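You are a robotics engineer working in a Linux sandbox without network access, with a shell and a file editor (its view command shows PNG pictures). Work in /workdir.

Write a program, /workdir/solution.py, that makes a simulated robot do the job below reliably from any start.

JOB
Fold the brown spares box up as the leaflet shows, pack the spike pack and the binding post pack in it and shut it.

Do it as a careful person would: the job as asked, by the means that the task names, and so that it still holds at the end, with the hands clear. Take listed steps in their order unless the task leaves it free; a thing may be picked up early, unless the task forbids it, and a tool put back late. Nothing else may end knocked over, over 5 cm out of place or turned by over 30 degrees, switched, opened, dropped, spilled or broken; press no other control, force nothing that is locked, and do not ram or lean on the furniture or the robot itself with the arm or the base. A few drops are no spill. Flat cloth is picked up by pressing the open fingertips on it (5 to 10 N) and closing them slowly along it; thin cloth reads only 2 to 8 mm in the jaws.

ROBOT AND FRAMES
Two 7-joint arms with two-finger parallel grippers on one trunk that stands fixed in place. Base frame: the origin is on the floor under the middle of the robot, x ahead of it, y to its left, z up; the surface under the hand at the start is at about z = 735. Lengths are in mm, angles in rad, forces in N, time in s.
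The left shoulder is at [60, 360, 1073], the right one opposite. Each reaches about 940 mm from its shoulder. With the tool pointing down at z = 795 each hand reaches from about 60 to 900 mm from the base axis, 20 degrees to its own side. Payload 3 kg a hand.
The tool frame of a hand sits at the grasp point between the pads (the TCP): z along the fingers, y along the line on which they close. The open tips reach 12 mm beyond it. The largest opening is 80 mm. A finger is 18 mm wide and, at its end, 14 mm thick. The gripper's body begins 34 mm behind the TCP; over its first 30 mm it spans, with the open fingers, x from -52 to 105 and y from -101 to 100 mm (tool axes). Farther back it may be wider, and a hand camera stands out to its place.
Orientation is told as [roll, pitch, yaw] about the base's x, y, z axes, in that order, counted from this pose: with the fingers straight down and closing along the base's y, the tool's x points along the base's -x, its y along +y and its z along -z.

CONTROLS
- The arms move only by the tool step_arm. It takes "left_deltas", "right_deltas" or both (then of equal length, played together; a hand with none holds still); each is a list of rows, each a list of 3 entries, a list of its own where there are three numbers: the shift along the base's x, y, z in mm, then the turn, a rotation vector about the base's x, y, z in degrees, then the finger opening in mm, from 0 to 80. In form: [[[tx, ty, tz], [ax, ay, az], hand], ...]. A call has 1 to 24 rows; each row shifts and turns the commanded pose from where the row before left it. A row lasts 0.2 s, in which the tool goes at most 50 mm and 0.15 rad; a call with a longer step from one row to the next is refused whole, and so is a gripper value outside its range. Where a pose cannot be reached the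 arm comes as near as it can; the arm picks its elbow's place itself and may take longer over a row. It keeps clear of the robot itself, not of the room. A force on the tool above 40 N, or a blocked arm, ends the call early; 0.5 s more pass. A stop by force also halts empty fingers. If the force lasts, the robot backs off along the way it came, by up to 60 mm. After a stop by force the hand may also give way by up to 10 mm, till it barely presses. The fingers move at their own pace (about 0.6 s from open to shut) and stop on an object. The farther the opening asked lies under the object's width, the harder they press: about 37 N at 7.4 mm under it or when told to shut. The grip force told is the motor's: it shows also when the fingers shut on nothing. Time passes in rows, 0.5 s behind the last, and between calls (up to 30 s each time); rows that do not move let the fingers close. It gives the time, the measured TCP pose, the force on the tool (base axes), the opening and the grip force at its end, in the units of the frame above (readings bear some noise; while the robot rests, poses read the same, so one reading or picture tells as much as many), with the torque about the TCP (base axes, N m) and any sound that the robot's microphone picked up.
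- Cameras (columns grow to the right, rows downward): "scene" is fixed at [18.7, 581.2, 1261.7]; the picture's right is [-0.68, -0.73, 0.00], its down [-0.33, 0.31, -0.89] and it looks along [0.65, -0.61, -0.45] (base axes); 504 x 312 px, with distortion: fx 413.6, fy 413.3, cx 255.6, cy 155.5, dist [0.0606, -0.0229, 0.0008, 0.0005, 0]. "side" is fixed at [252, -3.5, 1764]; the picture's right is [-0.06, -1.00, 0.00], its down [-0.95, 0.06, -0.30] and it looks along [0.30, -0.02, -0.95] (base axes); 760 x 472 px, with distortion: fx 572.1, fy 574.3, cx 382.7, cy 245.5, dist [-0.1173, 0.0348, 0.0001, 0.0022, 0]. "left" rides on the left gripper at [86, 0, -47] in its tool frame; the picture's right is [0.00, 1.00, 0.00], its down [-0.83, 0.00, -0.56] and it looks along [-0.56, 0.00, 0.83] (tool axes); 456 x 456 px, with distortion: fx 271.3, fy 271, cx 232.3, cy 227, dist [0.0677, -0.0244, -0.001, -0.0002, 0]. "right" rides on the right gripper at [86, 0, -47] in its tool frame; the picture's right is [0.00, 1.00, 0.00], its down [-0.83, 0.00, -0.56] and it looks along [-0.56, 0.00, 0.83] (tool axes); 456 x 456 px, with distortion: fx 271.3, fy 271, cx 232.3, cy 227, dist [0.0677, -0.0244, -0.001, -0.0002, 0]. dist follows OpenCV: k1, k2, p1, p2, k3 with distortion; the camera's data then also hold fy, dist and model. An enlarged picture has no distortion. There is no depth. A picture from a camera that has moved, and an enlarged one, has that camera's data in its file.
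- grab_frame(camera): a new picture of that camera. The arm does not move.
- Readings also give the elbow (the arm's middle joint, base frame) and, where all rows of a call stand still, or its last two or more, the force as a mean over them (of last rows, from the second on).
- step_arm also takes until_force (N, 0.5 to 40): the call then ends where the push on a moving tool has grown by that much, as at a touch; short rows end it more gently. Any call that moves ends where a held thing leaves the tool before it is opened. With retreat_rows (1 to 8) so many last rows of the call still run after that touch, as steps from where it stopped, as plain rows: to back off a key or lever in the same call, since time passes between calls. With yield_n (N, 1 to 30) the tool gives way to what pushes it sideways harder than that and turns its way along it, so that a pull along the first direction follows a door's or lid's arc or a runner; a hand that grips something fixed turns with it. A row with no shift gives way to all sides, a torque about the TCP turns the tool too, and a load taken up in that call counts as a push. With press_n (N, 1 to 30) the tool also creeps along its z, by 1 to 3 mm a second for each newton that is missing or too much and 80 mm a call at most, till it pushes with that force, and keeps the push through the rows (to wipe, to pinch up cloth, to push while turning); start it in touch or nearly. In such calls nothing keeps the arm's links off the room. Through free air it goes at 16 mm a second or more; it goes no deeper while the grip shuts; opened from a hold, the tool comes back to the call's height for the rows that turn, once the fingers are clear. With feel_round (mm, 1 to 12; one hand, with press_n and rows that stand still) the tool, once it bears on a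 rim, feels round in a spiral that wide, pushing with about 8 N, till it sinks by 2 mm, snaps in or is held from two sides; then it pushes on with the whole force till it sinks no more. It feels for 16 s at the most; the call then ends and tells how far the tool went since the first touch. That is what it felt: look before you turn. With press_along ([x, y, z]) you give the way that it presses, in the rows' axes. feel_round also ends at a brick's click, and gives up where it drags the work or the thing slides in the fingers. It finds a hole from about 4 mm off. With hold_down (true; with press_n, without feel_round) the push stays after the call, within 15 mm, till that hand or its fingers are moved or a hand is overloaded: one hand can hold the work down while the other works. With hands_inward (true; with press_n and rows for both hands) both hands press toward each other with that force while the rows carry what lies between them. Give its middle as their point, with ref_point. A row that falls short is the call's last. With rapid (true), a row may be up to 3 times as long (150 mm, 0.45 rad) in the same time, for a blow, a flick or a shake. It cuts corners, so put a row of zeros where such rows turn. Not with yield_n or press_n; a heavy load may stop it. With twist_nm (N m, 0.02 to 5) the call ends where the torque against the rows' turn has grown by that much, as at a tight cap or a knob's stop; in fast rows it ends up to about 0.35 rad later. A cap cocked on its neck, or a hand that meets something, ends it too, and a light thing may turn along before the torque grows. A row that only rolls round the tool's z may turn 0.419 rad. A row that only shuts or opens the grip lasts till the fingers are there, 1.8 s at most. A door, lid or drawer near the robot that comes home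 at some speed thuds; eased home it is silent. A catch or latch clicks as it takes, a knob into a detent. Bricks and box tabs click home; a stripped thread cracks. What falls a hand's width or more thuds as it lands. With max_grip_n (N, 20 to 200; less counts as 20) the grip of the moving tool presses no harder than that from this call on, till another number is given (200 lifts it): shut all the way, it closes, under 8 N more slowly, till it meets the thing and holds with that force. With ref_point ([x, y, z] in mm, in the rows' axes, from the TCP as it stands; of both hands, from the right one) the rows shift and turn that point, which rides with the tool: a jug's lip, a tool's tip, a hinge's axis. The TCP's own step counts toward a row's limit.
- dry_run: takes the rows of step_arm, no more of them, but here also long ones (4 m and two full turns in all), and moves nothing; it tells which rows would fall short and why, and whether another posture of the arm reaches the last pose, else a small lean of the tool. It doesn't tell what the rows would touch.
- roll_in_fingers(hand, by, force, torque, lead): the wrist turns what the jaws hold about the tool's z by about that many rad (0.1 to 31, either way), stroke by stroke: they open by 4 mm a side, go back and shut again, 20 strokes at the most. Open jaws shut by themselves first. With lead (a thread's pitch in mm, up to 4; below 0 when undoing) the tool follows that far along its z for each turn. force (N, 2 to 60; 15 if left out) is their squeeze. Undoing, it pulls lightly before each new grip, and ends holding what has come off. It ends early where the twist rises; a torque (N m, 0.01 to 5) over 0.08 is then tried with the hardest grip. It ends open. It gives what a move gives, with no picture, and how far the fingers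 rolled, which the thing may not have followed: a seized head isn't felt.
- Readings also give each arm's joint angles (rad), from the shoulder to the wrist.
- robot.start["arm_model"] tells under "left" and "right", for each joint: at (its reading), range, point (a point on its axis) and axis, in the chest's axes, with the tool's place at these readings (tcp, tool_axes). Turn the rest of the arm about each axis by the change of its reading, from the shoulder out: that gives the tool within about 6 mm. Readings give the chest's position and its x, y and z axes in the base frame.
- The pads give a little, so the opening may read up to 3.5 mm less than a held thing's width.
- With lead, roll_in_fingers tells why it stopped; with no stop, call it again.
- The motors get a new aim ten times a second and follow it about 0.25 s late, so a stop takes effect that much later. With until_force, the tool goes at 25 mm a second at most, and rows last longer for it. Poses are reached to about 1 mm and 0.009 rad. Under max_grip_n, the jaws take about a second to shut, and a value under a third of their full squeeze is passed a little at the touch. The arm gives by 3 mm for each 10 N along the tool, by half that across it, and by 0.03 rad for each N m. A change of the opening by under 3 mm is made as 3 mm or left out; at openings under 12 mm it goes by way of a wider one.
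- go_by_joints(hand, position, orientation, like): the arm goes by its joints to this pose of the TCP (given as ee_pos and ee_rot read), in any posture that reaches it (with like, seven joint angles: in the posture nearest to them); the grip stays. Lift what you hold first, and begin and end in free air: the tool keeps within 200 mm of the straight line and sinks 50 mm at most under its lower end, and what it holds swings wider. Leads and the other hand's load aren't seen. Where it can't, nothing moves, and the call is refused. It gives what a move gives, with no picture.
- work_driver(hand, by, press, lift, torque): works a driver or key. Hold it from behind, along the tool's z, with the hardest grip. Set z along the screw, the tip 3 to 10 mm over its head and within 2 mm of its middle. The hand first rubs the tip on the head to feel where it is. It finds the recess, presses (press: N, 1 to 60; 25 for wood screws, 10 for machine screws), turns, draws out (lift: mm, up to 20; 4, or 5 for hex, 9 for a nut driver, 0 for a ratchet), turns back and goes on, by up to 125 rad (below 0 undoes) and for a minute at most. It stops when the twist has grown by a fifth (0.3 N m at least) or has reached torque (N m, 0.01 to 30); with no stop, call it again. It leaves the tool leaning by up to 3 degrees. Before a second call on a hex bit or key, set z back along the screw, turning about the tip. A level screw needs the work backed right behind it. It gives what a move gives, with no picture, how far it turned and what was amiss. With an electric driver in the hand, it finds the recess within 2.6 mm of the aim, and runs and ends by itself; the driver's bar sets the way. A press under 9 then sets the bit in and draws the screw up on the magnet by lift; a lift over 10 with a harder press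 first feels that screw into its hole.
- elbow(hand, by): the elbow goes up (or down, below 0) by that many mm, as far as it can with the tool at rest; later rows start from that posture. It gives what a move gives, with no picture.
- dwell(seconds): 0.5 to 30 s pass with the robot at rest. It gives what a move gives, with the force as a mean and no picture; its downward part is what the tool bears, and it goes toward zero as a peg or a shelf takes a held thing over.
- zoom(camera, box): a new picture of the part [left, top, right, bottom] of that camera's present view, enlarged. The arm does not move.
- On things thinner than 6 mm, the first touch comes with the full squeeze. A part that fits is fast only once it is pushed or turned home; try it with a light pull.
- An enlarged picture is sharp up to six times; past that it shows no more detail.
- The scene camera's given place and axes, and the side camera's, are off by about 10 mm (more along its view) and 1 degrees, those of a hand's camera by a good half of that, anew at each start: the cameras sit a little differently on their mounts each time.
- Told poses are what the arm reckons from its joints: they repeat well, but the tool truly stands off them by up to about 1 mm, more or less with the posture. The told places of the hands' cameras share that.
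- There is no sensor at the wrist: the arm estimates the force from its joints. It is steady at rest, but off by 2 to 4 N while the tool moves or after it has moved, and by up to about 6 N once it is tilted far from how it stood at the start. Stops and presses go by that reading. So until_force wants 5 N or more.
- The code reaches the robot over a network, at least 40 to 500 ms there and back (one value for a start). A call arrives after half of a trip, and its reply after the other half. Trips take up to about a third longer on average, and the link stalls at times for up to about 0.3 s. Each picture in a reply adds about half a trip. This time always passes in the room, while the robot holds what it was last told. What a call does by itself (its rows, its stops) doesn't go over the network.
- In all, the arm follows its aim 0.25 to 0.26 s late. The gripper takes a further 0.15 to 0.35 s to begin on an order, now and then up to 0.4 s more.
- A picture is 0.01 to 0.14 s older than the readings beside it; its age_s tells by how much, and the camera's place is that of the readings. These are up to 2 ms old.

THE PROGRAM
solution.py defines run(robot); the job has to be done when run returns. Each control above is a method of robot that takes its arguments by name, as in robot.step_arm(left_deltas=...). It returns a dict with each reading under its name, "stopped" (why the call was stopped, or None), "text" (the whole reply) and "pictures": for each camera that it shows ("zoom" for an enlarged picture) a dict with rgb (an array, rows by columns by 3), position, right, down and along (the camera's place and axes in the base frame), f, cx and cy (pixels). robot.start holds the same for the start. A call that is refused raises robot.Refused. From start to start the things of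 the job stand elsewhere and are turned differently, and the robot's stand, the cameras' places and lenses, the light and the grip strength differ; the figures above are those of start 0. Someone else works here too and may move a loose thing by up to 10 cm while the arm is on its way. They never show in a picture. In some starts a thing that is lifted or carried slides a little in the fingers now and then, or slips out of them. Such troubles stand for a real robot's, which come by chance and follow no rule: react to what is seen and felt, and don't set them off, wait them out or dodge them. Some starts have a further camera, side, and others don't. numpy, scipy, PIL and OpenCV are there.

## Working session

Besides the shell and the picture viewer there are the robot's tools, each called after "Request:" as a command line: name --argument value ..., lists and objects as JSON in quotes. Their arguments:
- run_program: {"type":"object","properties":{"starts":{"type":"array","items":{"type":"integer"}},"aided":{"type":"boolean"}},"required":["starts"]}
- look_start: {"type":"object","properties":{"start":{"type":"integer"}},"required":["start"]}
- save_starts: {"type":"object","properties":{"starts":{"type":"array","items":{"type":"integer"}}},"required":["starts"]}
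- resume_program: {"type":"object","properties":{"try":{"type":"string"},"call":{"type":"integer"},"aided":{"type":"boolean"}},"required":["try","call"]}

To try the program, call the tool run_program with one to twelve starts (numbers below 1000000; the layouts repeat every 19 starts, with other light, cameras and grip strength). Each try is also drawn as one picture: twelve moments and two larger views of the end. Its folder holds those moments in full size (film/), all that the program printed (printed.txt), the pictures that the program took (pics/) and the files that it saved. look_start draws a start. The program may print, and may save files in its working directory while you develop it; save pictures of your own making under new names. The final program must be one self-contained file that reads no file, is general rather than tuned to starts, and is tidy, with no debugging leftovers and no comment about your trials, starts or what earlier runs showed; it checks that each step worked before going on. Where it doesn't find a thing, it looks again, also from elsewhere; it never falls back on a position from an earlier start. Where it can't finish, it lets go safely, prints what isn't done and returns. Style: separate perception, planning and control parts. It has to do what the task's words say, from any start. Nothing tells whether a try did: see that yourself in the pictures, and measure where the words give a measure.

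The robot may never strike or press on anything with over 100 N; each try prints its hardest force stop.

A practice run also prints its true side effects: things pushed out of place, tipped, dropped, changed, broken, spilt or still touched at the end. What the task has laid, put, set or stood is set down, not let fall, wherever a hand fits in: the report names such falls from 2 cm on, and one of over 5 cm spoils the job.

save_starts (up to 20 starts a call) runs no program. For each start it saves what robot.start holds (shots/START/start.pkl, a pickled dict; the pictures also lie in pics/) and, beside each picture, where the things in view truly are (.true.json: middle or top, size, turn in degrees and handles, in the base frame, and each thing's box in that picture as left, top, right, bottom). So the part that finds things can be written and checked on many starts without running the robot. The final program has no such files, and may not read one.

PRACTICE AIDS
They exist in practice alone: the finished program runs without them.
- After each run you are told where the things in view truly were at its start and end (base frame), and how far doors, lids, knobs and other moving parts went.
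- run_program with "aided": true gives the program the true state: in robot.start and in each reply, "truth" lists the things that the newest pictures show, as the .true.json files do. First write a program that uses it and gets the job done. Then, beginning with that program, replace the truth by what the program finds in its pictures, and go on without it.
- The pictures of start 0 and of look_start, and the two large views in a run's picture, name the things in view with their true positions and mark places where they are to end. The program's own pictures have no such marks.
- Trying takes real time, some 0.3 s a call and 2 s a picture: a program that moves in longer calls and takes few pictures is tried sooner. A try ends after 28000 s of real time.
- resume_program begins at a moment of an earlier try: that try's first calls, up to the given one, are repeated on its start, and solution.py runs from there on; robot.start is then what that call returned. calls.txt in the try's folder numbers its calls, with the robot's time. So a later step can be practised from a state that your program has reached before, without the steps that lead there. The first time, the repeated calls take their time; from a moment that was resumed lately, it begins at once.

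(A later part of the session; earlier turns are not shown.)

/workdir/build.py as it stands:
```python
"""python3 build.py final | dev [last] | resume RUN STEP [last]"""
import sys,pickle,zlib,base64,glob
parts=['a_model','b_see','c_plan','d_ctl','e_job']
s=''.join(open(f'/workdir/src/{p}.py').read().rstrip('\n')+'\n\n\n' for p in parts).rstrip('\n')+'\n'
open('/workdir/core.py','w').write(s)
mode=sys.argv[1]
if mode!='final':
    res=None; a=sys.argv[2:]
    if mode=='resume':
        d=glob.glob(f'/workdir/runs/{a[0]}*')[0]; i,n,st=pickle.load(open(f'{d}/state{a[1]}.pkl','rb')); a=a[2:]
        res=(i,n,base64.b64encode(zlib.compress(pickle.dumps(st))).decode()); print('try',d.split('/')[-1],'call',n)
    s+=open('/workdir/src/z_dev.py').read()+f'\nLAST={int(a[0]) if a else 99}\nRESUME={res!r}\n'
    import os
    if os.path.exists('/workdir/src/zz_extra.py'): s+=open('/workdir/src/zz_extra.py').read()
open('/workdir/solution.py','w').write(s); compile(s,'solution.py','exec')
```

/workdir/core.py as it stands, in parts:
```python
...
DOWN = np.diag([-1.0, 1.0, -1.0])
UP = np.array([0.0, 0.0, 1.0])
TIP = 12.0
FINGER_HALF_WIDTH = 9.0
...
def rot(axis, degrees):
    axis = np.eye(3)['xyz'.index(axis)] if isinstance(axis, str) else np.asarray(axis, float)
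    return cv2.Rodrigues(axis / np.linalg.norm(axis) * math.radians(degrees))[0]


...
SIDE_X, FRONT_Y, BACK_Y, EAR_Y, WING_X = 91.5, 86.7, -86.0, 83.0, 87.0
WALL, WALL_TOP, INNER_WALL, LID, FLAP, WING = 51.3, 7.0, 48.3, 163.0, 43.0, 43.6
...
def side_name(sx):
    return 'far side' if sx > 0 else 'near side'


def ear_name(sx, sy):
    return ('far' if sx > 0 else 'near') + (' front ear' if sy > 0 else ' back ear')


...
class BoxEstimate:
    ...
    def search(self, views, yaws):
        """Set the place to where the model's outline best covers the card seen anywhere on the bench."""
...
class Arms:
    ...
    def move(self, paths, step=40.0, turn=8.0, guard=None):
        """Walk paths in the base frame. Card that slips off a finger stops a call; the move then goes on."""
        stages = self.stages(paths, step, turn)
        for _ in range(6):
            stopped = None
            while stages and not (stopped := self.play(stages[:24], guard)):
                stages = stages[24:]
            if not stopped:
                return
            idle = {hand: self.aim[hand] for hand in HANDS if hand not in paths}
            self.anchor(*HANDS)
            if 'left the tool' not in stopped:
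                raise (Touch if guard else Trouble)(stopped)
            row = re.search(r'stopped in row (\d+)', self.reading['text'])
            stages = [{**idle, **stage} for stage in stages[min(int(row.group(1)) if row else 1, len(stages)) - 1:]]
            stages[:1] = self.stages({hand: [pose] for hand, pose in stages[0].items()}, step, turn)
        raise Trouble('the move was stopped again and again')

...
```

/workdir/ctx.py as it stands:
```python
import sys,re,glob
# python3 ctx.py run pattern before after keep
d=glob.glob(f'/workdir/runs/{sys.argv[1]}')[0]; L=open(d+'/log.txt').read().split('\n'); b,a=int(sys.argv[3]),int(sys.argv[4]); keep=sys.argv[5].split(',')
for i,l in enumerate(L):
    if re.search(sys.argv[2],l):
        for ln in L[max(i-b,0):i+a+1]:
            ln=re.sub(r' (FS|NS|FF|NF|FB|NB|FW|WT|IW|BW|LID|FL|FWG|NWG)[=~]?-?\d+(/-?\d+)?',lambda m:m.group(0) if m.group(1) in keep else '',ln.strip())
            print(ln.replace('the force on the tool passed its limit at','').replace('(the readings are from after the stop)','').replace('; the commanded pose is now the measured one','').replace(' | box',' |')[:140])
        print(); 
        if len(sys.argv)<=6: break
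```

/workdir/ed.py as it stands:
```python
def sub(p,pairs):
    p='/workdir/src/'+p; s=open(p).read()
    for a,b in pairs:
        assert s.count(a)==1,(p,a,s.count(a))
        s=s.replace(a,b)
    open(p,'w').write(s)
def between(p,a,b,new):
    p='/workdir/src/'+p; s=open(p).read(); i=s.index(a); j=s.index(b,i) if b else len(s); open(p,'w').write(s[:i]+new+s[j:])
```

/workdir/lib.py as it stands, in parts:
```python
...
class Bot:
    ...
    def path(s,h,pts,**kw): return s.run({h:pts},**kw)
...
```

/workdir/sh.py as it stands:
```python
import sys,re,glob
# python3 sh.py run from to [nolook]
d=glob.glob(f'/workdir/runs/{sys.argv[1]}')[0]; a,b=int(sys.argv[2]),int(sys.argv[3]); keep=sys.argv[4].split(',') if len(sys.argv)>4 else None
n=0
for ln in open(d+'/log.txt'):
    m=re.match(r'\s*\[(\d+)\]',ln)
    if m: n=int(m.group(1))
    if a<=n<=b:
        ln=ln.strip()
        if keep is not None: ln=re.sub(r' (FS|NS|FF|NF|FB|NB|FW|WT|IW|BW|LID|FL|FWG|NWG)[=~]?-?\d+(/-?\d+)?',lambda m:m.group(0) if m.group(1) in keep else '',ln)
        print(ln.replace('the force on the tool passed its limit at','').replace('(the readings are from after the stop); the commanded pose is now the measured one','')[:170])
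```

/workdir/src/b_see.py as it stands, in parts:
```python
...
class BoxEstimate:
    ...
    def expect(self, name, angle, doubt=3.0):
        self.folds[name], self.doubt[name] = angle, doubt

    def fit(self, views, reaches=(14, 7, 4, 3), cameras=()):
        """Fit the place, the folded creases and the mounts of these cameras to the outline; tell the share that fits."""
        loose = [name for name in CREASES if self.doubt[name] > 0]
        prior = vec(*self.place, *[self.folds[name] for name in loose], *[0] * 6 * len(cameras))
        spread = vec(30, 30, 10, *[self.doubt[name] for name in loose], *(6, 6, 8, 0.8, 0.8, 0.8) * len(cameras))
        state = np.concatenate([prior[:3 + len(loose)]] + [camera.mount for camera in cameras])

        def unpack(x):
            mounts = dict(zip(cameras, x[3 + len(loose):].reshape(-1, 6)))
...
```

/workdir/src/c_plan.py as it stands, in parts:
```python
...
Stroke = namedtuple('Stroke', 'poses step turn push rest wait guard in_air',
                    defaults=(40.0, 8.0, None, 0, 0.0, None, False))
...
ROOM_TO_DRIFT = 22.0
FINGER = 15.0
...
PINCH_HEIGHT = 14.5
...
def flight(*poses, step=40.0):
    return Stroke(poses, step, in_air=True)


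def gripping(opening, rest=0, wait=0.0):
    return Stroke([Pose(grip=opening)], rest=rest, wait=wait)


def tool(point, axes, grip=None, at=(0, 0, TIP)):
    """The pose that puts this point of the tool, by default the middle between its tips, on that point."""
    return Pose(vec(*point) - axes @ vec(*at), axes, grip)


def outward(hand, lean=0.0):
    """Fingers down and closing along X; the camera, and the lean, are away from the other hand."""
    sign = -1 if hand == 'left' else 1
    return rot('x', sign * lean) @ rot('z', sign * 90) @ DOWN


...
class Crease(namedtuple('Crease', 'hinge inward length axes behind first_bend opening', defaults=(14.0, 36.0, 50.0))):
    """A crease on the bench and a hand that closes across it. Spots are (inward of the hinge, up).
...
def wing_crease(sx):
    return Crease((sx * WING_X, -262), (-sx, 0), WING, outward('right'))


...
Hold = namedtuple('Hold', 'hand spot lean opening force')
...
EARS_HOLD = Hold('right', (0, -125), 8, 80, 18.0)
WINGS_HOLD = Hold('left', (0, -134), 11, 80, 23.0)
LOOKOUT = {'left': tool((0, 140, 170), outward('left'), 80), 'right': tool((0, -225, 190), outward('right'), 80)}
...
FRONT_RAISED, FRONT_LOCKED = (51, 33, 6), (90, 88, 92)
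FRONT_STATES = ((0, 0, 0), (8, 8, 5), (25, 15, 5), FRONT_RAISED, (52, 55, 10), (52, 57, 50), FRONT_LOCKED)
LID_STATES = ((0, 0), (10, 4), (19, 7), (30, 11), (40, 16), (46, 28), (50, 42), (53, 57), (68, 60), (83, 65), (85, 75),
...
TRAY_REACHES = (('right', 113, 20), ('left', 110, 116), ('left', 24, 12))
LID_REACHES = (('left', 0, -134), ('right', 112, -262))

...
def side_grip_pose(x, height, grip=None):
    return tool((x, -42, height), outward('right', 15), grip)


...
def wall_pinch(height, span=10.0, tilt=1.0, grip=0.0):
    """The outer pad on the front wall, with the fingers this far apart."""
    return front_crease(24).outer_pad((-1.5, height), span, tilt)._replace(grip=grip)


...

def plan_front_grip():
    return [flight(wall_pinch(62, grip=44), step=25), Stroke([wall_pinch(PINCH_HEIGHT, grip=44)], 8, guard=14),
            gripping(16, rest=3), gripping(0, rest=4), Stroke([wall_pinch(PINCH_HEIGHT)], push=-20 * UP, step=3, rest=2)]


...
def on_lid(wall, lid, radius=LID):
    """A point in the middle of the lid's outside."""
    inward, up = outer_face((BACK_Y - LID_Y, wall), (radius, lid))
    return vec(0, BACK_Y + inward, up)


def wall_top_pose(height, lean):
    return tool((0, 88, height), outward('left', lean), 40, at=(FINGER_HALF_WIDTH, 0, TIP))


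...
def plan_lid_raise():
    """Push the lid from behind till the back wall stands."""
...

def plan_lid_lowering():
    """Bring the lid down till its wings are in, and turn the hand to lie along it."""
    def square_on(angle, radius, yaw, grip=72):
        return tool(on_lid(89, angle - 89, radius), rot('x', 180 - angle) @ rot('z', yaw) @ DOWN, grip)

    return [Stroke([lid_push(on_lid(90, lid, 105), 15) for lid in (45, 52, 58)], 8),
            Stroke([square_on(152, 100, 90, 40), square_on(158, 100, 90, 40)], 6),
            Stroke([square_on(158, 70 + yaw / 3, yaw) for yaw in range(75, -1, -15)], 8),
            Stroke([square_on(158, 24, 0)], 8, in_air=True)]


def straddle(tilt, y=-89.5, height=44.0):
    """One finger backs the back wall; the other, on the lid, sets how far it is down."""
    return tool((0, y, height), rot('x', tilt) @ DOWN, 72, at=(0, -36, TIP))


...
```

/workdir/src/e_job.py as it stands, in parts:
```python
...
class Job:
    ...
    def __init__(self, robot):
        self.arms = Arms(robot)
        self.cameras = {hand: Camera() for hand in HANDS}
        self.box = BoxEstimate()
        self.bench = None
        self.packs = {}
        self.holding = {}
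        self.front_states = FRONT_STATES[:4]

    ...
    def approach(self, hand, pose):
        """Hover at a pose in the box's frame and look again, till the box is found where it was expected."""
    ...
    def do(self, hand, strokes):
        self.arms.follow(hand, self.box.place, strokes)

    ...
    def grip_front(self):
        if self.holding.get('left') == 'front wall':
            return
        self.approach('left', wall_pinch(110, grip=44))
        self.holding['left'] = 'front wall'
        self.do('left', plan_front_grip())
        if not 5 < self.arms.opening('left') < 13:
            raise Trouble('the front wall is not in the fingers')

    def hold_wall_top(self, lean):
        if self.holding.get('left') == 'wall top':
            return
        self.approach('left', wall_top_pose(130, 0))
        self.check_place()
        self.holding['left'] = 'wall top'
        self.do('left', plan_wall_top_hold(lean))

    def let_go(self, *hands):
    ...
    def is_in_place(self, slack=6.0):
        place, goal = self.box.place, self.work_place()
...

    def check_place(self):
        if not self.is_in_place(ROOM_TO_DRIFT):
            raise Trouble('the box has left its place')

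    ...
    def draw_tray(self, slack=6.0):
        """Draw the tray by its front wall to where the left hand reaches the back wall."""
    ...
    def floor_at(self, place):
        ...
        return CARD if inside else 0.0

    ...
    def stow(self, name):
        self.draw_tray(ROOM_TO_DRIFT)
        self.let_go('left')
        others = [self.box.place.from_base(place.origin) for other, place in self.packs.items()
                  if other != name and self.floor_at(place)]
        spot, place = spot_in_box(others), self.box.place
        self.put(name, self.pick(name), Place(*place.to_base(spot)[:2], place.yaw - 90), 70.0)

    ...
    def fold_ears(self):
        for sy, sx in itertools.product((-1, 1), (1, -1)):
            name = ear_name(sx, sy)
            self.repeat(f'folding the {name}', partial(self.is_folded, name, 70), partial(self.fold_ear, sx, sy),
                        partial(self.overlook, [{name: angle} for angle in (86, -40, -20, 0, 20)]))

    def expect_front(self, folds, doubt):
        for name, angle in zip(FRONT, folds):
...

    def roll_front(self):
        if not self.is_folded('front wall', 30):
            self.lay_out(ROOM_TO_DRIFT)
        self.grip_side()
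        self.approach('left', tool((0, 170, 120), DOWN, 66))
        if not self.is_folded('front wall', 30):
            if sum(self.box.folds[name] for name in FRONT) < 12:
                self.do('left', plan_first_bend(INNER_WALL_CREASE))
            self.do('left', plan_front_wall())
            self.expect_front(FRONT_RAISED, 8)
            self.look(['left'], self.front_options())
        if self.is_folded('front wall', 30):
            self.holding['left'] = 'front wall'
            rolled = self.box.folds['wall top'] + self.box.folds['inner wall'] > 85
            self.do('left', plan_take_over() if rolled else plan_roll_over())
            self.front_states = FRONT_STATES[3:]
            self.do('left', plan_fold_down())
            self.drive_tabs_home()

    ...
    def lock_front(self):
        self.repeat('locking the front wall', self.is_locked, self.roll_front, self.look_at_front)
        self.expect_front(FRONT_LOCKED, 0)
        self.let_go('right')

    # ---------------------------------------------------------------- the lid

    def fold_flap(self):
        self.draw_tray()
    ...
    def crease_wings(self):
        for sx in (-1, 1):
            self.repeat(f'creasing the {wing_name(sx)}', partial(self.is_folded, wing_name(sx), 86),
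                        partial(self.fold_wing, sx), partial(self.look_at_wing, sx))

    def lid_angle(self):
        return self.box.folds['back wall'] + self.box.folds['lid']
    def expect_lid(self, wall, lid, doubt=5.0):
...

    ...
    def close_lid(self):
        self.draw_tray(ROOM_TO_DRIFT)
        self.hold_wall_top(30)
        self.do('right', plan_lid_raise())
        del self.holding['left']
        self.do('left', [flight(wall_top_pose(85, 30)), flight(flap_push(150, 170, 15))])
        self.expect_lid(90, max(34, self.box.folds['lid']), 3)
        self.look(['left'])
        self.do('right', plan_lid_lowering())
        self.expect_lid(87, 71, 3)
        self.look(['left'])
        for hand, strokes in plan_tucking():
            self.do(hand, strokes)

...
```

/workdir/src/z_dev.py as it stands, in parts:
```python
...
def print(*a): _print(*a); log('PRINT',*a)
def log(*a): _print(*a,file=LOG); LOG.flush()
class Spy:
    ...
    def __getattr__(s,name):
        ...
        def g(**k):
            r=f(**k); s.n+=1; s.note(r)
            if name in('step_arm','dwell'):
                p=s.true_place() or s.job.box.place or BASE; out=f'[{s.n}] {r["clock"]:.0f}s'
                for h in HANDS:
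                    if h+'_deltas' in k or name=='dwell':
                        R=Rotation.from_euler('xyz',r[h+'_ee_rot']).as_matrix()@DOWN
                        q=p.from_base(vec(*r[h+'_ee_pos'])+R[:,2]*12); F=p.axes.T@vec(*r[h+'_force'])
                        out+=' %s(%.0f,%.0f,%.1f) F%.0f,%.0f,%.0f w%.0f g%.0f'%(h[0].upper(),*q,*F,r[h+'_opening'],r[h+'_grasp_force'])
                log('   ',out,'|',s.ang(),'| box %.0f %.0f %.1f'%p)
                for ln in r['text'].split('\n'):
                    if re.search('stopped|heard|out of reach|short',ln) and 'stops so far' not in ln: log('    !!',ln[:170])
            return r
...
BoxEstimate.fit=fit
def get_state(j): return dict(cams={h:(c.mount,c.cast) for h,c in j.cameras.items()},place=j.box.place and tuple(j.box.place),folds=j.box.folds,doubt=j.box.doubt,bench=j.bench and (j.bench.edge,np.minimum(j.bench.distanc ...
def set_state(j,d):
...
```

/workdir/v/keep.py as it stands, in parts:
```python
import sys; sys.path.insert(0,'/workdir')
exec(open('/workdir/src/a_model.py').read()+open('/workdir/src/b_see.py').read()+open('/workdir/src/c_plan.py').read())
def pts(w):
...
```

```bash
cd /workdir && for s in 1 2 3 5; do echo start $s; grep -E "====" runs/067_start$s/log.txt | awk '{printf "%s:%s ", $2, $NF}'; echo; done; python3 ctx.py 067_start2 "==== 4" 0 140 FW,WT,IW | grep -v "LOOK r\|pack" | awk 'NR>18' | cut -c1-105 | head -75
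```

```text
start 1
0:0 1:12 2:73 3:131 4:190 5:257 6:290 7:338 8:366 9:398 
start 2
0:0 1:15 2:63 3:129 4:188 5:254 6:283 7:362 8:389 9:421 
start 3
0:0 1:12 2:26 3:72 4:130 5:198 6:231 7:280 8:307 9:339 
start 5
0:0 1:12 2:50 3:96 4:154 5:216 6:248 7:313 8:340 9:372 
[207] 436s L(0,167,21.7) F0,2,1 w70 g0 | IW=5 | 536 -13 -2.1
[208] 438s L(-0,157,3.3) F-2,5,-0 w71 g2 | IW=5 | 536 -13 -2.3
[209] 444s L(4,104,89.6) F-2,3,-1 w70 g0 | FW=45 WT=14 IW=15 | 537 -14 -3.2
[210] 448s L(20,34,85.9) F-1,4,-1 w71 g1 | FW=90 WT=16 IW=16 | 537 -15 -3.3
[211] 450s L(22,14,65.6) F4,2,4 w70 g0 | FW=90 WT=55 IW=21 | 538 -15 -3.5
[212] 457s L(22,14,65.3) F3,2,4 w70 g0 R(-92,-43,27.5) F-3,-3,13 w3 g21 | FW=90 WT=56 IW=20 | 538 -15 -3.
[213] 460s L(19,107,74.2) F-2,0,2 w70 g0 | FW=51 WT=31 IW=9 | 537 -14 -3.2
[214] 462s L(18,188,124.1) F-2,0,-1 w50 g0 | FW=50 WT=30 IW=8 | 537 -14 -3.2
[215] LOOK l at 538 -14 -3.7 err 0.3 -0.2 -0.5 q 1.00 1.00 FW50/50 WT31/30 IW6/8
[216] 464s L(26,186,72.0) F1,1,0 w50 g0 | FW=50 WT=30 IW=8 | 537 -14 -3.2
[217] 469s L(25,85,60.6) F-0,2,2 w49 g0 | FW=91 WT=66 IW=18 | 537 -14 -3.2
[218] 470s L(25,82,53.3) F1,-0,3 w49 g0 | FW=90 WT=78 IW=18 | 537 -14 -3.2
[219] 472s L(25,72,47.0) F-1,1,4 w34 g3 | FW=89 WT=90 IW=18 | 537 -14 -3.2
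[220] 474s L(25,72,39.3) F-0,-0,6 w32 g0 | FW=90 WT=98 IW=23 | 537 -14 -3.1
[221] 475s L(25,69,36.1) F0,0,5 w37 g0 | FW=90 WT=98 IW=23 | 537 -14 -3.1
[222] 477s L(25,69,28.2) F-1,0,6 w38 g1 | FW=90 WT=98 IW=32 | 537 -14 -3.1
[223] 479s L(25,70,20.3) F-1,1,4 w34 g2 | FW=90 WT=98 IW=44 | 537 -14 -3.0
[224] 481s L(25,74,15.5) F-1,-2,3 w31 g1 | FW=90 WT=98 IW=54 | 537 -14 -3.0
[225] 482s L(26,76,14.8) F-2,-3,1 w25 g10 | FW=90 WT=97 IW=61 | 537 -12 -2.6
[226] 484s L(26,77,15.3) F-4,-1,2 w22 g19 | FW=89 WT=91 IW=71 | 537 -12 -2.5
[227] 485s L(26,78,15.2) F-4,-4,2 w21 g18 | FW=89 WT=88 IW=75 | 537 -12 -2.4
[228] 487s L(26,78,15.2) F-4,-4,2 w21 g17 | FW=89 WT=87 IW=76 | 537 -12 -2.4
[229] 489s L(26,76,14.5) F-3,0,0 w24 g2 | FW=88 WT=86 IW=73 | 537 -12 -2.4
[230] 490s L(27,77,14.0) F-2,2,1 w24 g2 | FW=89 WT=90 IW=72 | 537 -12 -2.5
[231] 492s L(27,78,14.3) F-1,4,2 w20 g17 | FW=90 WT=78 IW=88 | 537 -13 -2.7
[232] 495s L(27,80,16.0) F-1,1,-0 w13 g21 | FW=89 WT=72 IW=101 | 536 -14 -2.8
[233] 497s L(26,82,15.2) F-2,-1,-1 w16 g0 | FW=89 WT=72 IW=101 | 537 -14 -2.9
[234] 499s L(28,81,14.4) F-0,2,-2 w17 g4 | FW=89 WT=74 IW=97 | 536 -13 -2.4
[235] 501s L(27,83,14.9) F0,6,-1 w9 g21 | FW=90 WT=71 IW=109 | 537 -14 -2.9
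[236] 503s L(28,82,15.7) F0,0,-2 w10 g21 | FW=90 WT=71 IW=109 | 536 -13 -2.3
[237] 505s L(27,83,14.9) F1,3,-0 w9 g22 | FW=90 WT=76 IW=105 | 536 -13 -2.4
[238] 507s L(28,83,14.6) F-0,3,2 w9 g21 | FW=90 WT=80 IW=101 | 536 -13 -2.4
!! heard: click, click
[239] 509s L(28,83,14.5) F-5,5,8 w9 g21 | FW=90 WT=80 IW=101 | 536 -13 -2.5
[240] 511s L(27,83,14.5) F-7,6,15 w9 g22 | FW=90 WT=80 IW=101 | 536 -13 -2.5
[241] 513s L(28,83,14.3) F-10,8,21 w9 g22 | FW=90 WT=80 IW=101 | 536 -13 -2.6
[242] 514s L(28,83,12.6) F-7,6,22 w9 g21 | FW=90 WT=80 IW=101 | 536 -13 -2.6
[243] 516s L(29,83,9.2) F-5,7,23 w9 g21 | FW=90 WT=80 IW=101 | 536 -13 -2.7
[244] 519s L(29,84,9.2) F-3,2,-1 w33 g0 | FW=90 WT=80 IW=99 | 536 -13 -2.7
[245] 520s L(26,83,74.2) F-2,1,-1 w33 g0 | FW=90 WT=80 IW=99 | 536 -13 -2.7
[246] 522s L(3,82,63.0) F-0,1,-1 w0 g15 | FW=90 WT=80 IW=99 | 536 -13 -2.6
[247] 524s L(2,81,54.5) F-5,3,22 w0 g16 | FW=90 WT=88 IW=92 | 536 -13 -2.6
[248] 527s L(2,82,54.7) F-0,2,-1 w24 g0 | FW=89 WT=88 IW=92 | 536 -13 -2.6
[249] 528s L(2,81,89.7) F-0,2,-0 w24 g0 | FW=89 WT=88 IW=92 | 536 -13 -2.6
[250] 529s L(2,81,110.2) F1,-0,1 w24 g0 | FW=89 WT=88 IW=92 | 536 -13 -2.6
[251] 532s L(4,139,170.3) F-2,0,-1 w80 g0 | FW=89 WT=88 IW=92 | 536 -13 -2.6
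[252] LOOK l at 536 -13 -2.8 err -0.3 -0.6 -0.2 q 1.00 1.00 FW89/89 WT88/88 IW92/92
[253] 535s R(-91,-42,26.6) F-2,-1,2 w27 g0 | FW=89 WT=88 IW=92 | 536 -13 -2.5
[254] 537s R(-92,-43,89.6) F-3,1,-2 w27 g0 | FW=89 WT=88 IW=92 | 536 -13 -2.5
[254] end of step at 536 -13 -2.8 err -0.4 -0.6 -0.3 q 
==== 5 crease the flap call 254
[255] 540s L(24,82,110.1) F-0,0,-1 w44 g0 | FW=89 WT=88 IW=92 | 536 -13 -2.5
[256] LOOK l at 535 -13 -2.8 err -1.4 -0.0 -0.3 q 1.00
[257] 542s L(24,83,62.3) F-2,1,-0 w44 g0 | FW=89 WT=88 IW=92 | 536 -13 -2.5
[258] 544s L(23,83,13.9) F-0,1,0 w44 g0 | FW=89 WT=88 IW=92 | 536 -13 -2.5
[259] 546s L(23,83,14.0) F-0,1,0 w16 g0 | FW=89 WT=88 IW=92 | 536 -13 -2.5
[260] 548s L(23,83,14.1) F-1,1,1 w9 g21 | FW=90 WT=88 IW=93 | 536 -13 -2.7
[261] 550s L(23,83,13.9) F-3,3,20 w9 g21 | FW=90 WT=88 IW=93 | 536 -12 -2.6
[262] 553s R(-92,-43,90.5) F-3,0,-1 w51 g0 | FW=90 WT=88 IW=93 | 536 -13 -2.7
[263] 554s R(-91,-43,92.1) F-3,1,-2 w51 g0 | FW=90 WT=88 IW=93 | 536 -13 -2.7
[264] 557s R(-2,-321,99.5) F-2,1,1 w57 g0 | FW=90 WT=88 IW=93 | 536 -13 -2.7
[266] 559s R(-1,-321,9.7) F-2,2,1 w57 g0 | FW=90 WT=88 IW=93 | 536 -13 -2.7
[267] 561s R(-1,-315,1.9) F-1,-3,3 w57 g1 | FW=90 WT=88 IW=93 | 536 -13 -2.7
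[268] 562s R(-1,-315,1.6) F-2,-13,17 w57 g1 | FW=90 WT=88 IW=93 | 536 -13 -2.7
[269] 569s R(-1,-315,1.6) F-1,-11,17 w57 g11 | FW=90 WT=88 IW=93 | 536 -12 -2.7
[270] 573s R(-1,-313,15.3) F-1,-15,17 w51 g5 | FW=90 WT=88 IW=93 | 536 -12 -2.7
[271] 575s R(-1,-323,21.2) F-3,2,-0 w49 g0 | FW=90 WT=88 IW=93 | 536 -11 -2.9
[272] 576s R(-1,-323,21.5) F-3,2,-0 w71 g0 | FW=90 WT=88 IW=93 | 536 -12 -2.9
[273] 578s R(-1,-322,68.8) F-2,-1,-1 w57 g0 | FW=90 WT=88 IW=92 | 536 -12 -2.9
[275] 580s R(-0,-327,18.6) F-2,0,0 w50 g0 | FW=90 WT=88 IW=92 | 536 -12 -2.9
[276] 585s R(-1,-284,36.9) F-1,-3,-2 w50 g2 | FW=90 WT=88 IW=92 | 536 -11 -2.9
[277] 587s R(-1,-272,36.2) F-3,-3,-0 w50 g1 | FW=90 WT=88 IW=92 | 536 -12 -2.8
[278] 589s R(-1,-272,36.2) F-2,-3,-1 w50 g2 | FW=90 WT=88 IW=92 | 536 -12 -2.7
[279] 598s L(23,83,12.9) F-1,4,18 w9 g21 R(-1,-272,36.2) F-2,-3,-1 w50 g1 | FW=90 WT=88 IW=92 | 536 -12 -
[280] 601s R(-2,-318,70.4) F-1,-0,-1 w50 g0 | FW=90 WT=88 IW=92 | 537 -12 -2.8
```

```bash
cd /workdir && cat > sm.py <<'E'
import sys,re,glob
# python3 sm.py RUNPREFIX : per start, calls per step, prints, first bends, worst look errors
for d in sorted(glob.glob(f'/workdir/runs/{sys.argv[1]}*'),key=lambda p:int(p.split('start')[-1])):
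    try: L=open(d+'/log.txt').read().split('\n')
    except FileNotFoundError: continue
    st=[(int(m.group(1)),int(m.group(2))) for l in L if (m:=re.match(r'==== (\d) .* call (\d+)',l))]
    last=[int(m.group(1)) for l in L if (m:=re.match(r'\s*\[(\d+)\]',l))][-1]
    ns=[n for _,n in st]+[last]
    print(d.split('/')[-1],' '.join(f'{i}:{b-a}' for (i,a),b in zip(st,ns[1:])),'|',[l for l in L if '| box' in l][-1].split('|',1)[1].replace('~','=')[:150].replace('=',''))
    n=0
    for l in L:
        if m:=re.match(r'\s*\[(\d+)\]',l): n=m.group(1)
        if l.startswith('PRINT') and 'DONE' not in l or 'out of reach' in l or 'left the tool' in l: print('    ',n,re.sub(r'\(the readings.*|; the commanded.*|the force on the tool|approached as far as the arm can','',l.strip())[:130])
        if (m:=re.search(r'LOOK .* err (\S+) (\S+) (\S+) q',l)) and (max(abs(float(m.group(1))),abs(float(m.group(2))))>4.5 or abs(float(m.group(3)))>1.5): print('    ',l.strip()[:70])
E
python3 sm.py 067; python3 sh.py 067_start2 283 362 FWG,NWG | grep -A1 -B4 "LOOK" | grep -v "^--" | cut -c1-100 | sed -n 8,48p
```

```text
067_start1 0:12 1:61 2:58 3:59 4:67 5:33 6:48 7:28 8:32 9:83 |  FS89 NS90 FF90 NF90 FB86 NB87 FW89 WT89 IW91 BW51 LID54 FL24 FWG94 NWG95 | box 606 -108 -13.9
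     84 PRINT folding the far side: stopped in row 14 (left hand):  passed its limit at 40 N 
     [121] LOOK r at 621 -89 -0.5 err 0.5 5.3 0.3 q 0.71 FS89/88 NS15/16 FF
     414 PRINT shutting the lid: stopped in row 19 (right hand):  passed its limit at 40 N 
     424 PRINT shutting the lid: stopped in row 6 (left hand):  changed by as much as was asked
     436 PRINT shutting the lid: stopped in row 6 (left hand):  changed by as much as was asked
     447 PRINT shutting the lid: stopped in row 6 (left hand):  changed by as much as was asked
     459 PRINT shutting the lid: stopped in row 6 (left hand):  changed by as much as was asked
     472 PRINT shutting the lid: stopped in row 6 (left hand):  changed by as much as was asked
     479 PRINT FAILED in 9 shut the lid: shutting the lid: no success in 6 tries
067_start2 0:15 1:48 2:66 3:59 4:66 5:29 6:79 7:27 8:32 9:32 |  FS90 NS90 FF90 NF90 FB90 NB90 FW89 WT87 IW92 BW88 LID94 FL85 FWG97 NWG95 | box 536 0 -5.3
     74 PRINT folding the far side: stopped in row 11 (left hand):  passed its limit at 40 N 
067_start3 0:12 1:14 2:46 3:58 4:68 5:33 6:49 7:27 8:32 9:32 |  FS89 NS90 FF90 NF90 FB90 NB90 FW89 WT88 IW91 BW90 LID92 FL88 FWG94 NWG94 | box 530 -88 -1.0
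     167 !! stopped in row 4 (left hand): the held thing left the tool
067_start5 0:12 1:38 2:46 3:58 4:62 5:32 6:65 7:27 8:32 9:32 |  FS90 NS90 FF90 NF90 FB90 NB90 FW90 WT86 IW94 BW88 LID95 FL85 FWG96 NWG93 | box 492 -132 -0.6
     177 !! left hand out of reach, : row 1 (row 1: the arm would meet the other arm; short by 4.0 mm and 0.0 rad)
     [181] LOOK l at 502 -198 1.2 err 10.7 9.0 0.1 q 0.72 0.81 FS98/87 NS87
     279 PRINT creasing the far wing: stopped in row 5 (right hand): the arm was blocked
     283 !! left hand out of reach, : row 4 (row 4: the arm would meet the other arm; short by 12.0 mm and 0.0 rad)
     284 !! left hand out of reach, : row 1 (row 1: the arm would meet the other arm; short by 16.0 mm and 0.0 rad)
     285 !! left hand out of reach, : row 1 (row 1: the arm would meet the other arm; short by 16.0 mm and 0.0 rad)
[290] 618s L(-0,-135,12.2) F-1,2,1 w80 g0 | | box 537 -12 -2.8
[291] 621s L(-0,-134,4.9) F-6,3,26 w79 g0 | | box 537 -12 -2.9
[292] 622s R(-110,-262,100.5) F-1,-0,1 w58 g0 | | box 537 -12 -2.9
[293] LOOK r at 539 -12 -3.3 err 2.0 0.5 -0.4 q 0.84
[294] 624s R(-107,-260,8.1) F-2,1,0 w58 g0 | | box 537 -12 -2.9
[298] 634s R(-97,-261,15.6) F-6,-0,5 w50 g0 | | box 537 -13 -2.7
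[299] 635s R(-110,-260,21.9) F-2,-1,-1 w48 g0 | | box 537 -13 -2.7
[300] 637s R(-110,-260,21.9) F-3,-0,-0 w71 g0 | | box 537 -13 -2.7
[301] 639s R(-110,-261,70.4) F-2,-1,-1 w57 g0 | | box 537 -13 -2.7
[302] LOOK r at 539 -12 -3.0 err 1.7 0.3 -0.3 q 0.82 NWG0/1
[303] 640s R(-110,-261,110.2) F-3,1,-0 w57 g0 | | box 537 -13 -2.7
[304] 642s R(0,-310,149.5) F-4,1,-0 w80 g0 | | box 537 -13 -2.7
[305] LOOK r at 538 -11 -3.0 err 0.9 1.6 -0.3 q 0.96 0.96 NWG-0/1
[306] 644s R(-2,-309,149.9) F-2,1,-0 w80 g0 | | box 537 -13 -2.7
[307] 645s R(-109,-259,100.4) F-0,-1,-1 w58 g0 | | box 537 -13 -2.7
[308] LOOK r at 539 -12 -3.2 err 2.1 0.7 -0.5 q 0.90 NWG-0/1
[309] 647s R(-107,-261,8.8) F-1,0,1 w58 g0 | | box 537 -13 -2.7
[313] 661s R(-97,-260,15.5) F-11,-0,9 w53 g6 | NWG=34 | box 537 -13 -2.6
[314] 663s R(-108,-260,22.1) F1,-0,-1 w50 g0 | NWG=13 | box 537 -13 -2.6
[315] 664s R(-109,-259,22.0) F1,-0,-1 w72 g0 | NWG=13 | box 537 -13 -2.6
[316] 666s R(-109,-259,70.2) F-3,1,-0 w57 g0 | NWG=13 | box 537 -13 -2.6
[317] LOOK r at 539 -13 -3.0 err 1.9 -0.1 -0.4 q 0.85 NWG15/13
[318] 668s R(-113,-262,18.2) F-2,-2,0 w50 g0 | NWG=13 | box 537 -13 -2.6
[322] 688s L(-0,-134,4.9) F-0,-1,23 w79 g0 R(-34,-261,11.1) F-3,1,5 w50 g0 | NWG=164 | box 537 -13 -
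[323] 692s R(-107,-261,71.8) F-2,1,-1 w50 g0 | NWG=95 | box 537 -13 -1.9
[324] 693s R(-107,-260,109.8) F-2,0,2 w50 g0 | NWG=95 | box 537 -13 -2.0
[325] 695s R(-3,-311,149.9) F-3,0,0 w80 g0 | NWG=95 | box 537 -13 -2.0
[326] LOOK r at 538 -11 -2.3 err 0.8 1.6 -0.3 q 0.93 0.93 NWG95/95
[327] 696s R(-1,-308,150.0) F-2,-0,-0 w80 g0 | NWG=95 | box 537 -13 -2.0
[328] 698s R(108,-261,99.6) F-3,-0,1 w58 g0 | NWG=95 | box 537 -13 -2.0
[329] LOOK r at 537 -11 -2.0 err -0.5 1.3 -0.1 q 0.93 NWG95/95
[330] 700s R(106,-261,9.2) F-2,1,1 w58 g0 | NWG=95 | box 537 -13 -2.0
[334] 714s R(94,-260,14.9) F-0,-0,12 w48 g0 | FWG=4 NWG=95 | box 537 -13 -2.2
[335] 716s R(109,-260,22.3) F-3,2,0 w49 g0 | FWG=4 NWG=95 | box 537 -13 -2.2
[336] 718s R(109,-261,21.9) F-3,3,1 w72 g0 | FWG=4 NWG=95 | box 537 -13 -2.2
[337] 719s R(109,-260,70.2) F-2,2,-0 w57 g0 | FWG=4 NWG=95 | box 538 -13 -2.2
[338] LOOK r at 537 -12 -2.3 err -0.6 1.0 -0.1 q 0.89 FWG5/4 NWG95/95
[339] 721s R(109,-260,109.6) F-3,1,-1 w57 g0 | FWG=4 NWG=95 | box 538 -13 -2.2
[340] 723s R(-1,-310,149.5) F-1,3,-1 w80 g0 | FWG=4 NWG=95 | box 538 -13 -2.2
[341] LOOK r at 538 -11 -2.5 err 1.0 1.3 -0.3 q 0.97 0.95 FWG3/4 NWG95/95
[342] 724s R(-1,-308,151.1) F-2,2,-2 w80 g0 | FWG=4 NWG=95 | box 538 -13 -2.2
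```

```bash
cd /workdir && cat > fb.py <<'E'
import sys,re,glob
# first bends: force and pose when squeezed, at the top, box slide, rest angle
for d in sorted(glob.glob(f'/workdir/runs/{sys.argv[1]}*'),key=lambda p:int(p.split('start')[-1])):
    L=[l for l in open(d+'/log.txt') if '| box' in l]
    R=[]
    for l in L:
        m=re.match(r'\s*\[(\d+)\] \d+s ([LR])\((\S+?),(\S+?),(\S+?)\) F(\S+?),(\S+?),(\S+?) w(\d+) g(\d+) \|(.*)\| box (\S+) (\S+) (\S+)',l)
        if m: R.append((int(m[1]),m[2],*map(float,m.groups()[2:10]),dict((k,int(v)) for k,v in re.findall(r'(\w+)[=~](-?\d+)',m[11])),*map(float,m.groups()[11:])))
    out=[]
    for i in range(2,len(R)-2):
        a,b,c,e=R[i-1],R[i],R[i+1],R[i+2]
        if b[4]<6 and a[4]<6 and 50<b[8]<70 and c[4]>9 and b[7]>5 and a[7]>5:
            k={(True,False):'FS',(False,False):'NS',(True,True):'FWG',(False,True):'NWG'}[(b[2]>0,b[3]<-100)] if abs(b[2])>50 else ('FL' if b[3]<0 else 'IW')
            ax=5 if abs(b[2])>50 else 6
            sl=((c[11]-a[11])**2+(c[12]-a[12])**2)**.5
            out.append(f'{k:3s}[{b[0]}] z{b[4]:.1f} H{abs(b[ax]):.0f} N{b[7]:.0f} g{b[9]:.0f} > H{abs(c[ax]):.0f} N{c[7]:.0f} g{c[9]:.0f} top{c[10].get(k,0)} rest{e[10].get(k,0)} slide{sl:.0f}')
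    print(d.split('/')[-1]); print('\n'.join('   '+o for o in out))
E
python3 fb.py 067; python3 fb.py 066
```

```text
067_start1
   FS [83] z2.7 H11 N15 g9 > H0 N0 g0 top9 rest9 slide7
   NS [116] z2.1 H10 N17 g9 > H12 N19 g5 top40 rest16 slide1
   IW [206] z1.8 H7 N16 g6 > H10 N14 g8 top20 rest5 slide1
   FL [276] z2.0 H10 N19 g8 > H10 N14 g7 top34 rest13 slide1
   NWG[303] z1.8 H7 N15 g10 > H10 N14 g6 top35 rest13 slide0
   FWG[324] z2.4 H9 N17 g8 > H8 N14 g6 top36 rest14 slide0
067_start2
   FS [73] z1.3 H8 N14 g10 > H1 N0 g0 top5 rest5 slide4
   FS [93] z1.4 H8 N15 g10 > H10 N13 g0 top41 rest17 slide3
   NS [114] z1.5 H8 N15 g9 > H14 N16 g4 top39 rest15 slide1
   IW [203] z1.6 H11 N15 g11 > H12 N14 g8 top20 rest5 slide1
   FL [269] z1.6 H11 N17 g11 > H15 N17 g5 top33 rest12 slide1
   NWG[297] z1.6 H9 N12 g6 > H6 N5 g0 top0 rest0 slide1
   NWG[312] z1.7 H8 N11 g9 > H11 N9 g6 top34 rest13 slide0
   FWG[333] z1.7 H8 N16 g10 > H0 N12 g0 top4 rest4 slide0
   FWG[348] z1.4 H6 N18 g10 > H9 N14 g5 top39 rest16 slide0
067_start3
   FS [36] z2.4 H6 N18 g12 > H5 N13 g0 top9 rest9 slide1
   NS [57] z1.8 H7 N14 g15 > H11 N16 g7 top40 rest16 slide2
   IW [146] z0.9 H9 N15 g14 > H13 N12 g8 top20 rest5 slide1
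   FL [217] z1.8 H7 N16 g12 > H11 N16 g9 top34 rest13 slide1
   NWG[245] z1.8 H7 N14 g13 > H12 N16 g8 top34 rest13 slide0
   FWG[266] z2.0 H7 N18 g9 > H9 N14 g8 top35 rest14 slide0
067_start5
   FS [60] z2.5 H5 N18 g14 > H10 N16 g7 top40 rest16 slide1
   NS [81] z2.1 H10 N18 g7 > H12 N16 g7 top40 rest16 slide2
   IW [169] z2.1 H13 N19 g14 > H14 N17 g8 top19 rest4 slide1
   FL [234] z2.2 H10 N17 g15 > H9 N15 g6 top33 rest12 slide2
   NWG[261] z2.2 H12 N14 g11 > H7 N8 g0 top9 rest9 slide1
   FWG[299] z2.4 H8 N19 g15 > H10 N14 g8 top35 rest13 slide0
066_start0
   FS [36] z2.5 H8 N18 g15 > H13 N16 g3 top38 rest15 slide3
   NS [57] z2.1 H10 N18 g15 > H12 N17 g8 top39 rest16 slide2
   IW [146] z1.9 H10 N20 g15 > H13 N18 g10 top21 rest5 slide0
   IW [166] z2.1 H9 N16 g14 > H9 N13 g3 top24 rest9 slide0
   FL [257] z2.2 H9 N18 g15 > H14 N17 g8 top34 rest13 slide1
   NWG[284] z2.0 H8 N12 g13 > H14 N14 g6 top34 rest12 slide0
066_start1
   FS [78] z2.6 H11 N18 g10 > H11 N15 g6 top41 rest17 slide1
   NS [99] z2.1 H10 N18 g8 > H10 N14 g4 top40 rest16 slide1
   IW [189] z1.6 H12 N15 g10 > H16 N16 g5 top18 rest4 slide1
   IW [209] z1.8 H9 N15 g8 > H9 N12 g6 top26 rest9 slide1
   FL [276] z2.4 H13 N17 g9 > H13 N14 g6 top34 rest13 slide1
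   NWG[304] z2.2 H11 N16 g11 > H13 N14 g6 top35 rest14 slide0
   FWG[340] z2.9 H11 N16 g11 > H15 N15 g5 top35 rest14 slide1
066_start4
   FS [67] z2.4 H12 N15 g16 > H9 N14 g0 top5 rest5 slide2
   FS [81] z2.5 H14 N17 g17 > H12 N17 g6 top49 rest22 slide2
   NS [102] z2.2 H10 N16 g11 > H8 N13 g5 top38 rest15 slide2
   IW [191] z1.6 H12 N17 g16 > H11 N16 g8 top20 rest4 slide1
   IW [211] z1.6 H14 N17 g15 > H12 N12 g6 top28 rest10 slide1
   FL [277] z1.5 H14 N14 g16 > H13 N12 g5 top34 rest13 slide1
   NWG[304] z2.0 H9 N13 g11 > H2 N9 g0 top6 rest6 slide0
   NWG[319] z2.0 H9 N12 g8 > H8 N10 g3 top39 rest16 slide0
   FWG[340] z2.3 H13 N16 g16 > H10 N17 g0 top6 rest6 slide0
   FWG[379] z2.0 H13 N19 g16 > H15 N19 g6 top44 rest20 slide0
066_start6
   FS [52] z2.3 H8 N16 g9 > H5 N16 g0 top0 rest0 slide1
   FS [66] z2.0 H8 N17 g8 > H7 N14 g0 top11 rest11 slide4
   NS [87] z1.8 H8 N16 g11 > H0 N-0 g0 top8 rest8 slide8
   IW [200] z1.7 H9 N19 g10 > H13 N15 g4 top16 rest0 slide1
   FL [294] z1.9 H10 N16 g6 > H10 N14 g5 top33 rest12 slide2
   NWG[322] z1.9 H11 N17 g10 > H11 N15 g5 top34 rest12 slide0
   FWG[359] z2.3 H8 N18 g6 > H3 N14 g0 top7 rest7 slide0
```

```bash
cd /workdir && python3 sh.py 067_start5 163 186 FS,NS,FW,WT,IW,FF,NF | cut -c1-150; cat off.py | head -40
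```

```text
[163] 315s R(-91,-42,28.1) F-2,-1,17 w3 g19 | FS=87 NS=90 FF=86 NF=85 | box 489 -204 2.3
[164] 318s L(-0,169,119.7) F-0,0,-0 w66 g0 | FS=87 NS=90 FF=86 NF=85 | box 489 -204 2.3
[165] LOOK l at 490 -204 2.2 err 0.3 -0.1 -0.0 q 0.87 FS87/87 NS87/90 FF87/86 NF86/85
[166] 320s L(1,165,9.8) F-0,2,0 w66 g0 | FS=87 NS=90 FF=86 NF=85 | box 489 -204 2.3
[167] 322s L(1,161,2.4) F-2,2,3 w66 g0 | FS=87 NS=90 FF=86 NF=85 | box 489 -204 2.3
[168] 323s L(1,160,2.1) F-3,13,20 w66 g0 | FS=87 NS=90 FF=86 NF=85 | box 489 -204 2.2
[169] 329s L(1,160,2.1) F-4,13,19 w65 g14 | FS=87 NS=90 FF=86 NF=85 | box 489 -204 2.2
[170] 333s L(1,157,18.8) F-0,14,17 w60 g8 | FS=87 NS=90 FF=86 NF=85 WT=15 IW=19 | box 489 -205 2.2
[171] 335s L(0,167,23.5) F-1,-0,-1 w58 g0 | FS=87 NS=90 FF=86 NF=85 IW=4 | box 489 -205 2.2
[172] 336s L(0,168,23.9) F-0,1,0 w80 g0 | FS=87 NS=90 FF=86 NF=85 IW=4 | box 489 -205 2.2
[173] 338s L(1,167,21.7) F-2,1,-0 w70 g0 | FS=87 NS=90 FF=86 NF=85 IW=4 | box 489 -205 2.2
[174] 340s L(-0,158,3.0) F-1,5,3 w70 g2 | FS=87 NS=90 FF=86 NF=85 IW=4 | box 489 -205 2.2
[175] 345s L(4,105,89.4) F-3,3,-1 w70 g1 | FS=87 NS=90 FF=86 NF=87 FW=45 WT=14 IW=14 | box 491 -207 1.3
[176] 350s L(21,36,85.1) F-1,5,-1 w70 g2 | FS=87 NS=90 FF=90 NF=90 FW=90 WT=16 IW=14 | box 491 -207 1.0
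[177] 351s L(21,36,85.2) F-1,5,-1 w70 g2 | FS=87 NS=90 FF=90 NF=90 FW=90 WT=16 IW=14 | box 491 -207 1.0
!! left hand out of reach, approached as far as the arm can: row 1 (row 1: the arm would meet the other arm; short by 4.0 mm and 0.0 rad)
[178] 358s L(21,36,85.2) F-1,4,-1 w70 g1 R(-91,-42,27.4) F-1,-4,15 w3 g19 | FS=87 NS=90 FF=90 NF=90 FW=90 WT=16 IW=14 | box 491 -207 1.0
[179] 360s L(19,128,97.4) F-1,0,-0 w70 g0 | FS=87 NS=90 FF=86 NF=87 FW=50 WT=6 IW=7 | box 491 -207 1.1
[180] 362s L(17,210,147.6) F-1,-1,0 w50 g0 | FS=87 NS=90 FF=86 NF=87 FW=50 WT=6 IW=7 | box 491 -207 1.1
[181] LOOK l at 502 -198 1.2 err 10.7 9.0 0.1 q 0.72 0.81 FS98/87 NS87/90 FF85/86 NF86/87 FW59/50 WT6/6 IW1/7
[182] 363s L(35,195,72.0) F-1,0,0 w50 g0 | FS=87 NS=90 FF=86 NF=87 FW=50 WT=6 IW=7 | box 491 -207 1.1
[183] 369s L(35,96,61.0) F-1,5,4 w49 g0 | FS=87 NS=90 FF=93 NF=91 FW=91 WT=62 IW=19 | box 492 -208 0.8
[184] 370s L(35,93,55.1) F0,4,8 w49 g0 | FS=88 NS=90 FF=94 NF=92 FW=91 WT=76 IW=17 | box 492 -208 0.7
[185] 371s L(34,82,47.8) F-1,0,6 w34 g0 | FS=90 NS=90 FF=90 NF=90 FW=89 WT=95 IW=15 | box 492 -208 0.8
[186] 373s L(35,80,41.4) F-2,-3,9 w32 g1 | FS=90 NS=90 FF=90 NF=90 FW=90 WT=98 IW=30 | box 492 -207 1.0
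# offline access to a run's views
import pickle,glob,json,numpy as np,cv2
from PIL import Image
import core
from core import *
def load(run):
    d=glob.glob(f'/workdir/runs/{run}')[0]; return d,{m['n']:m for m in pickle.load(open(d+'/meta.pkl','rb'))}
def picfile(d,M,n):
    k=sorted(M).index(n); fs=sorted(f for f in glob.glob(d+'/pics/*_left.png')+glob.glob(d+'/pics/*_right.png') if not f.split('/')[-1].startswith('000'))
    fs.sort(key=lambda f:int(f.split('/')[-1].split('_')[0])); fs=fs[len(fs)-len(M):]
    return fs[k]
def getview(d,M,n):
    m=M[n]; f=picfile(d,M,n); pic=json.load(open(f[:-3]+'json')); pic['rgb']=np.array(Image.open(f).convert('RGB'))
    c=Camera(); last=[x for x in M.values() if x['hand']==m['hand']][-1]; c.mount=last['mount']; c.cast=m['cast']
    v=View(c,pic,list(m['solids'])); v.rgb=pic['rgb']; return v
def save(ims,cols,f='/workdir/v/m.png'):
    while len(ims)%cols: ims.append(ims[0]*0)
    Image.fromarray(np.vstack([np.hstack(ims[i:i+cols]) for i in range(0,len(ims),cols)])).save(f)
```

```bash
cd /workdir && cat > /tmp/e2.py <<'E'
import sys; sys.path.insert(0,'/workdir')
from ed import *
sub('c_plan.py',[
("return Crease((sx * WING_X, -262), (-sx, 0), WING, outward('right'))","return Crease((sx * WING_X, -265), (-sx, 0), WING, outward('right'))"),
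("WINGS_HOLD = Hold('left', (0, -134), 11, 80, 23.0)","WINGS_HOLD = Hold('left', (0, -142), 17, 80, 23.0)"),
("LID_REACHES = (('left', 0, -134), ('right', 112, -262))","LID_REACHES = (('left', 0, -128), ('right', 112, -265))"),
("return tool((x, -42, height), outward('right', 15), grip)","return tool((x, -55, height), outward('right', 18), grip)"),
("FRONT_STATES = ((0, 0, 0), (8, 8, 5), (25, 15, 5), FRONT_RAISED, (52, 55, 10), (52, 57, 50), FRONT_LOCKED)",
 "FRONT_UNROLLED = ((0, 0, 0), (8, 8, 5), (25, 15, 5), (50, 10, 6), FRONT_RAISED)\nFRONT_ROLLED = (FRONT_RAISED, (52, 55, 10), (52, 57, 50), FRONT_LOCKED)"),
("""def plan_front_grip():
    return [flight(wall_pinch(62, grip=44), step=25), Stroke([wall_pinch(PINCH_HEIGHT, grip=44)], 8, guard=14),
            gripping(16, rest=3), gripping(0, rest=4), Stroke([wall_pinch(PINCH_HEIGHT)], push=-20 * UP, step=3, rest=2)]
""","""def plan_front_grip(height):
    return [flight(wall_pinch(62, grip=44), step=25), Stroke([wall_pinch(height, grip=44)], 8, guard=14),
            gripping(16, rest=3), gripping(0, rest=4), Stroke([wall_pinch(height)], push=-20 * UP, step=3, rest=2)]
"""),
])
between('c_plan.py','def plan_lid_lowering','def straddle','''def finger_on_lid(angle, yaw=90.0, tilt=22.0, edge=FINGER_HALF_WIDTH):
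    """One fingertip of the open hand on the middle line of the lid, the other one a little off it."""
    axes = rot('x', tilt) @ rot('z', yaw) @ rot('x', -4) @ DOWN
    return tool(on_lid(89.5, angle - 89.5, 67 + edge), axes, 72, at=(-edge, (72 + FINGER) / 2, TIP))


def plan_lid_takeover():
    """Slide down the lid to near its hinge, while the box still has its stop."""
    return [Stroke([finger_on_lid(128)], 6, 3)]


def plan_lid_lowering():
    """Bring the lid down till its wings are in, and turn the hand about its fingertip, as sliding drags the box."""
    return [Stroke([finger_on_lid(angle) for angle in range(134, 159, 6)], 5),
            Stroke([finger_on_lid(158, yaw, edge=0) for yaw in range(90, -1, -10)], 8, rest=1, in_air=True)]


''')
sub('e_job.py',[
("self.front_states = FRONT_STATES[:4]","self.front_states = FRONT_UNROLLED"),
("self.front_states = FRONT_STATES[3:]","self.front_states = FRONT_ROLLED"),
("""        self.do('left', plan_front_grip())
""","""        packed = any(self.floor_at(place) for place in self.packs.values())
        self.do('left', plan_front_grip(32.0 if packed else PINCH_HEIGHT))
"""),
("""        self.approach('left', wall_top_pose(130, 0))
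        self.check_place()
""","""        self.approach('left', wall_top_pose(130, 0))
        self.check_place(2 * ROOM_TO_DRIFT)
"""),
("""    def check_place(self):
        if not self.is_in_place(ROOM_TO_DRIFT):
""","""    def check_place(self, slack=ROOM_TO_DRIFT):
        if not self.is_in_place(slack):
"""),
("""        self.draw_tray(ROOM_TO_DRIFT)
        self.hold_wall_top(25)
""","""        self.draw_tray(1.5 * ROOM_TO_DRIFT)
        self.hold_wall_top(25)
"""),
("""        self.draw_tray(ROOM_TO_DRIFT)
        self.hold_wall_top(30)
        self.do('right', plan_lid_raise())
""","""        self.draw_tray(1.5 * ROOM_TO_DRIFT)
        self.hold_wall_top(30)
        self.do('right', plan_lid_raise() + plan_lid_takeover())
"""),
("self.expect_lid(90, max(34, self.box.folds['lid']), 3)","self.expect_lid(90, max(38, self.box.folds['lid']), 3)"),
("self.expect_lid(87, 71, 3)","self.expect_lid(89, 68, 3)"),
("""        self.expect_front(FRONT_LOCKED, 0)
        self.let_go('right')
""","""        self.expect_front(FRONT_LOCKED, 0)
        for sx in (1, -1):
            for name, angle in ((side_name(sx), 90), (ear_name(sx, 1), 90), (ear_name(sx, -1), 87)):
                self.box.expect(name, angle, 0)
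        self.let_go('right')
"""),
("""                        partial(self.overlook, [{name: angle} for angle in (86, -40, -20, 0, 20)]))
""","""                        partial(self.overlook, [{name: angle} for angle in (86, -40, -20, 0, 20)]))
        self.box.trust(0.5)
"""),
("""                        partial(self.fold_wing, sx), partial(self.look_at_wing, sx))
""","""                        partial(self.fold_wing, sx), partial(self.look_at_wing, sx))
        self.box.trust(0.5)
"""),
])
sub('b_see.py',[
("""    def fit(self, views""","""    def trust(self, doubt):
        \"\"\"The creases folded so far have been measured and will stay much as they are.\"\"\"
        self.doubt = {name: min(old, doubt) for name, old in self.doubt.items()}

    def fit(self, views"""),
])
sub('z_dev.py',[("T=j.spy.T)","T=j.spy.T,fs=j.front_states)")])
E
python3 /tmp/e2.py && python3 build.py dev
```

```text
(no output)
```

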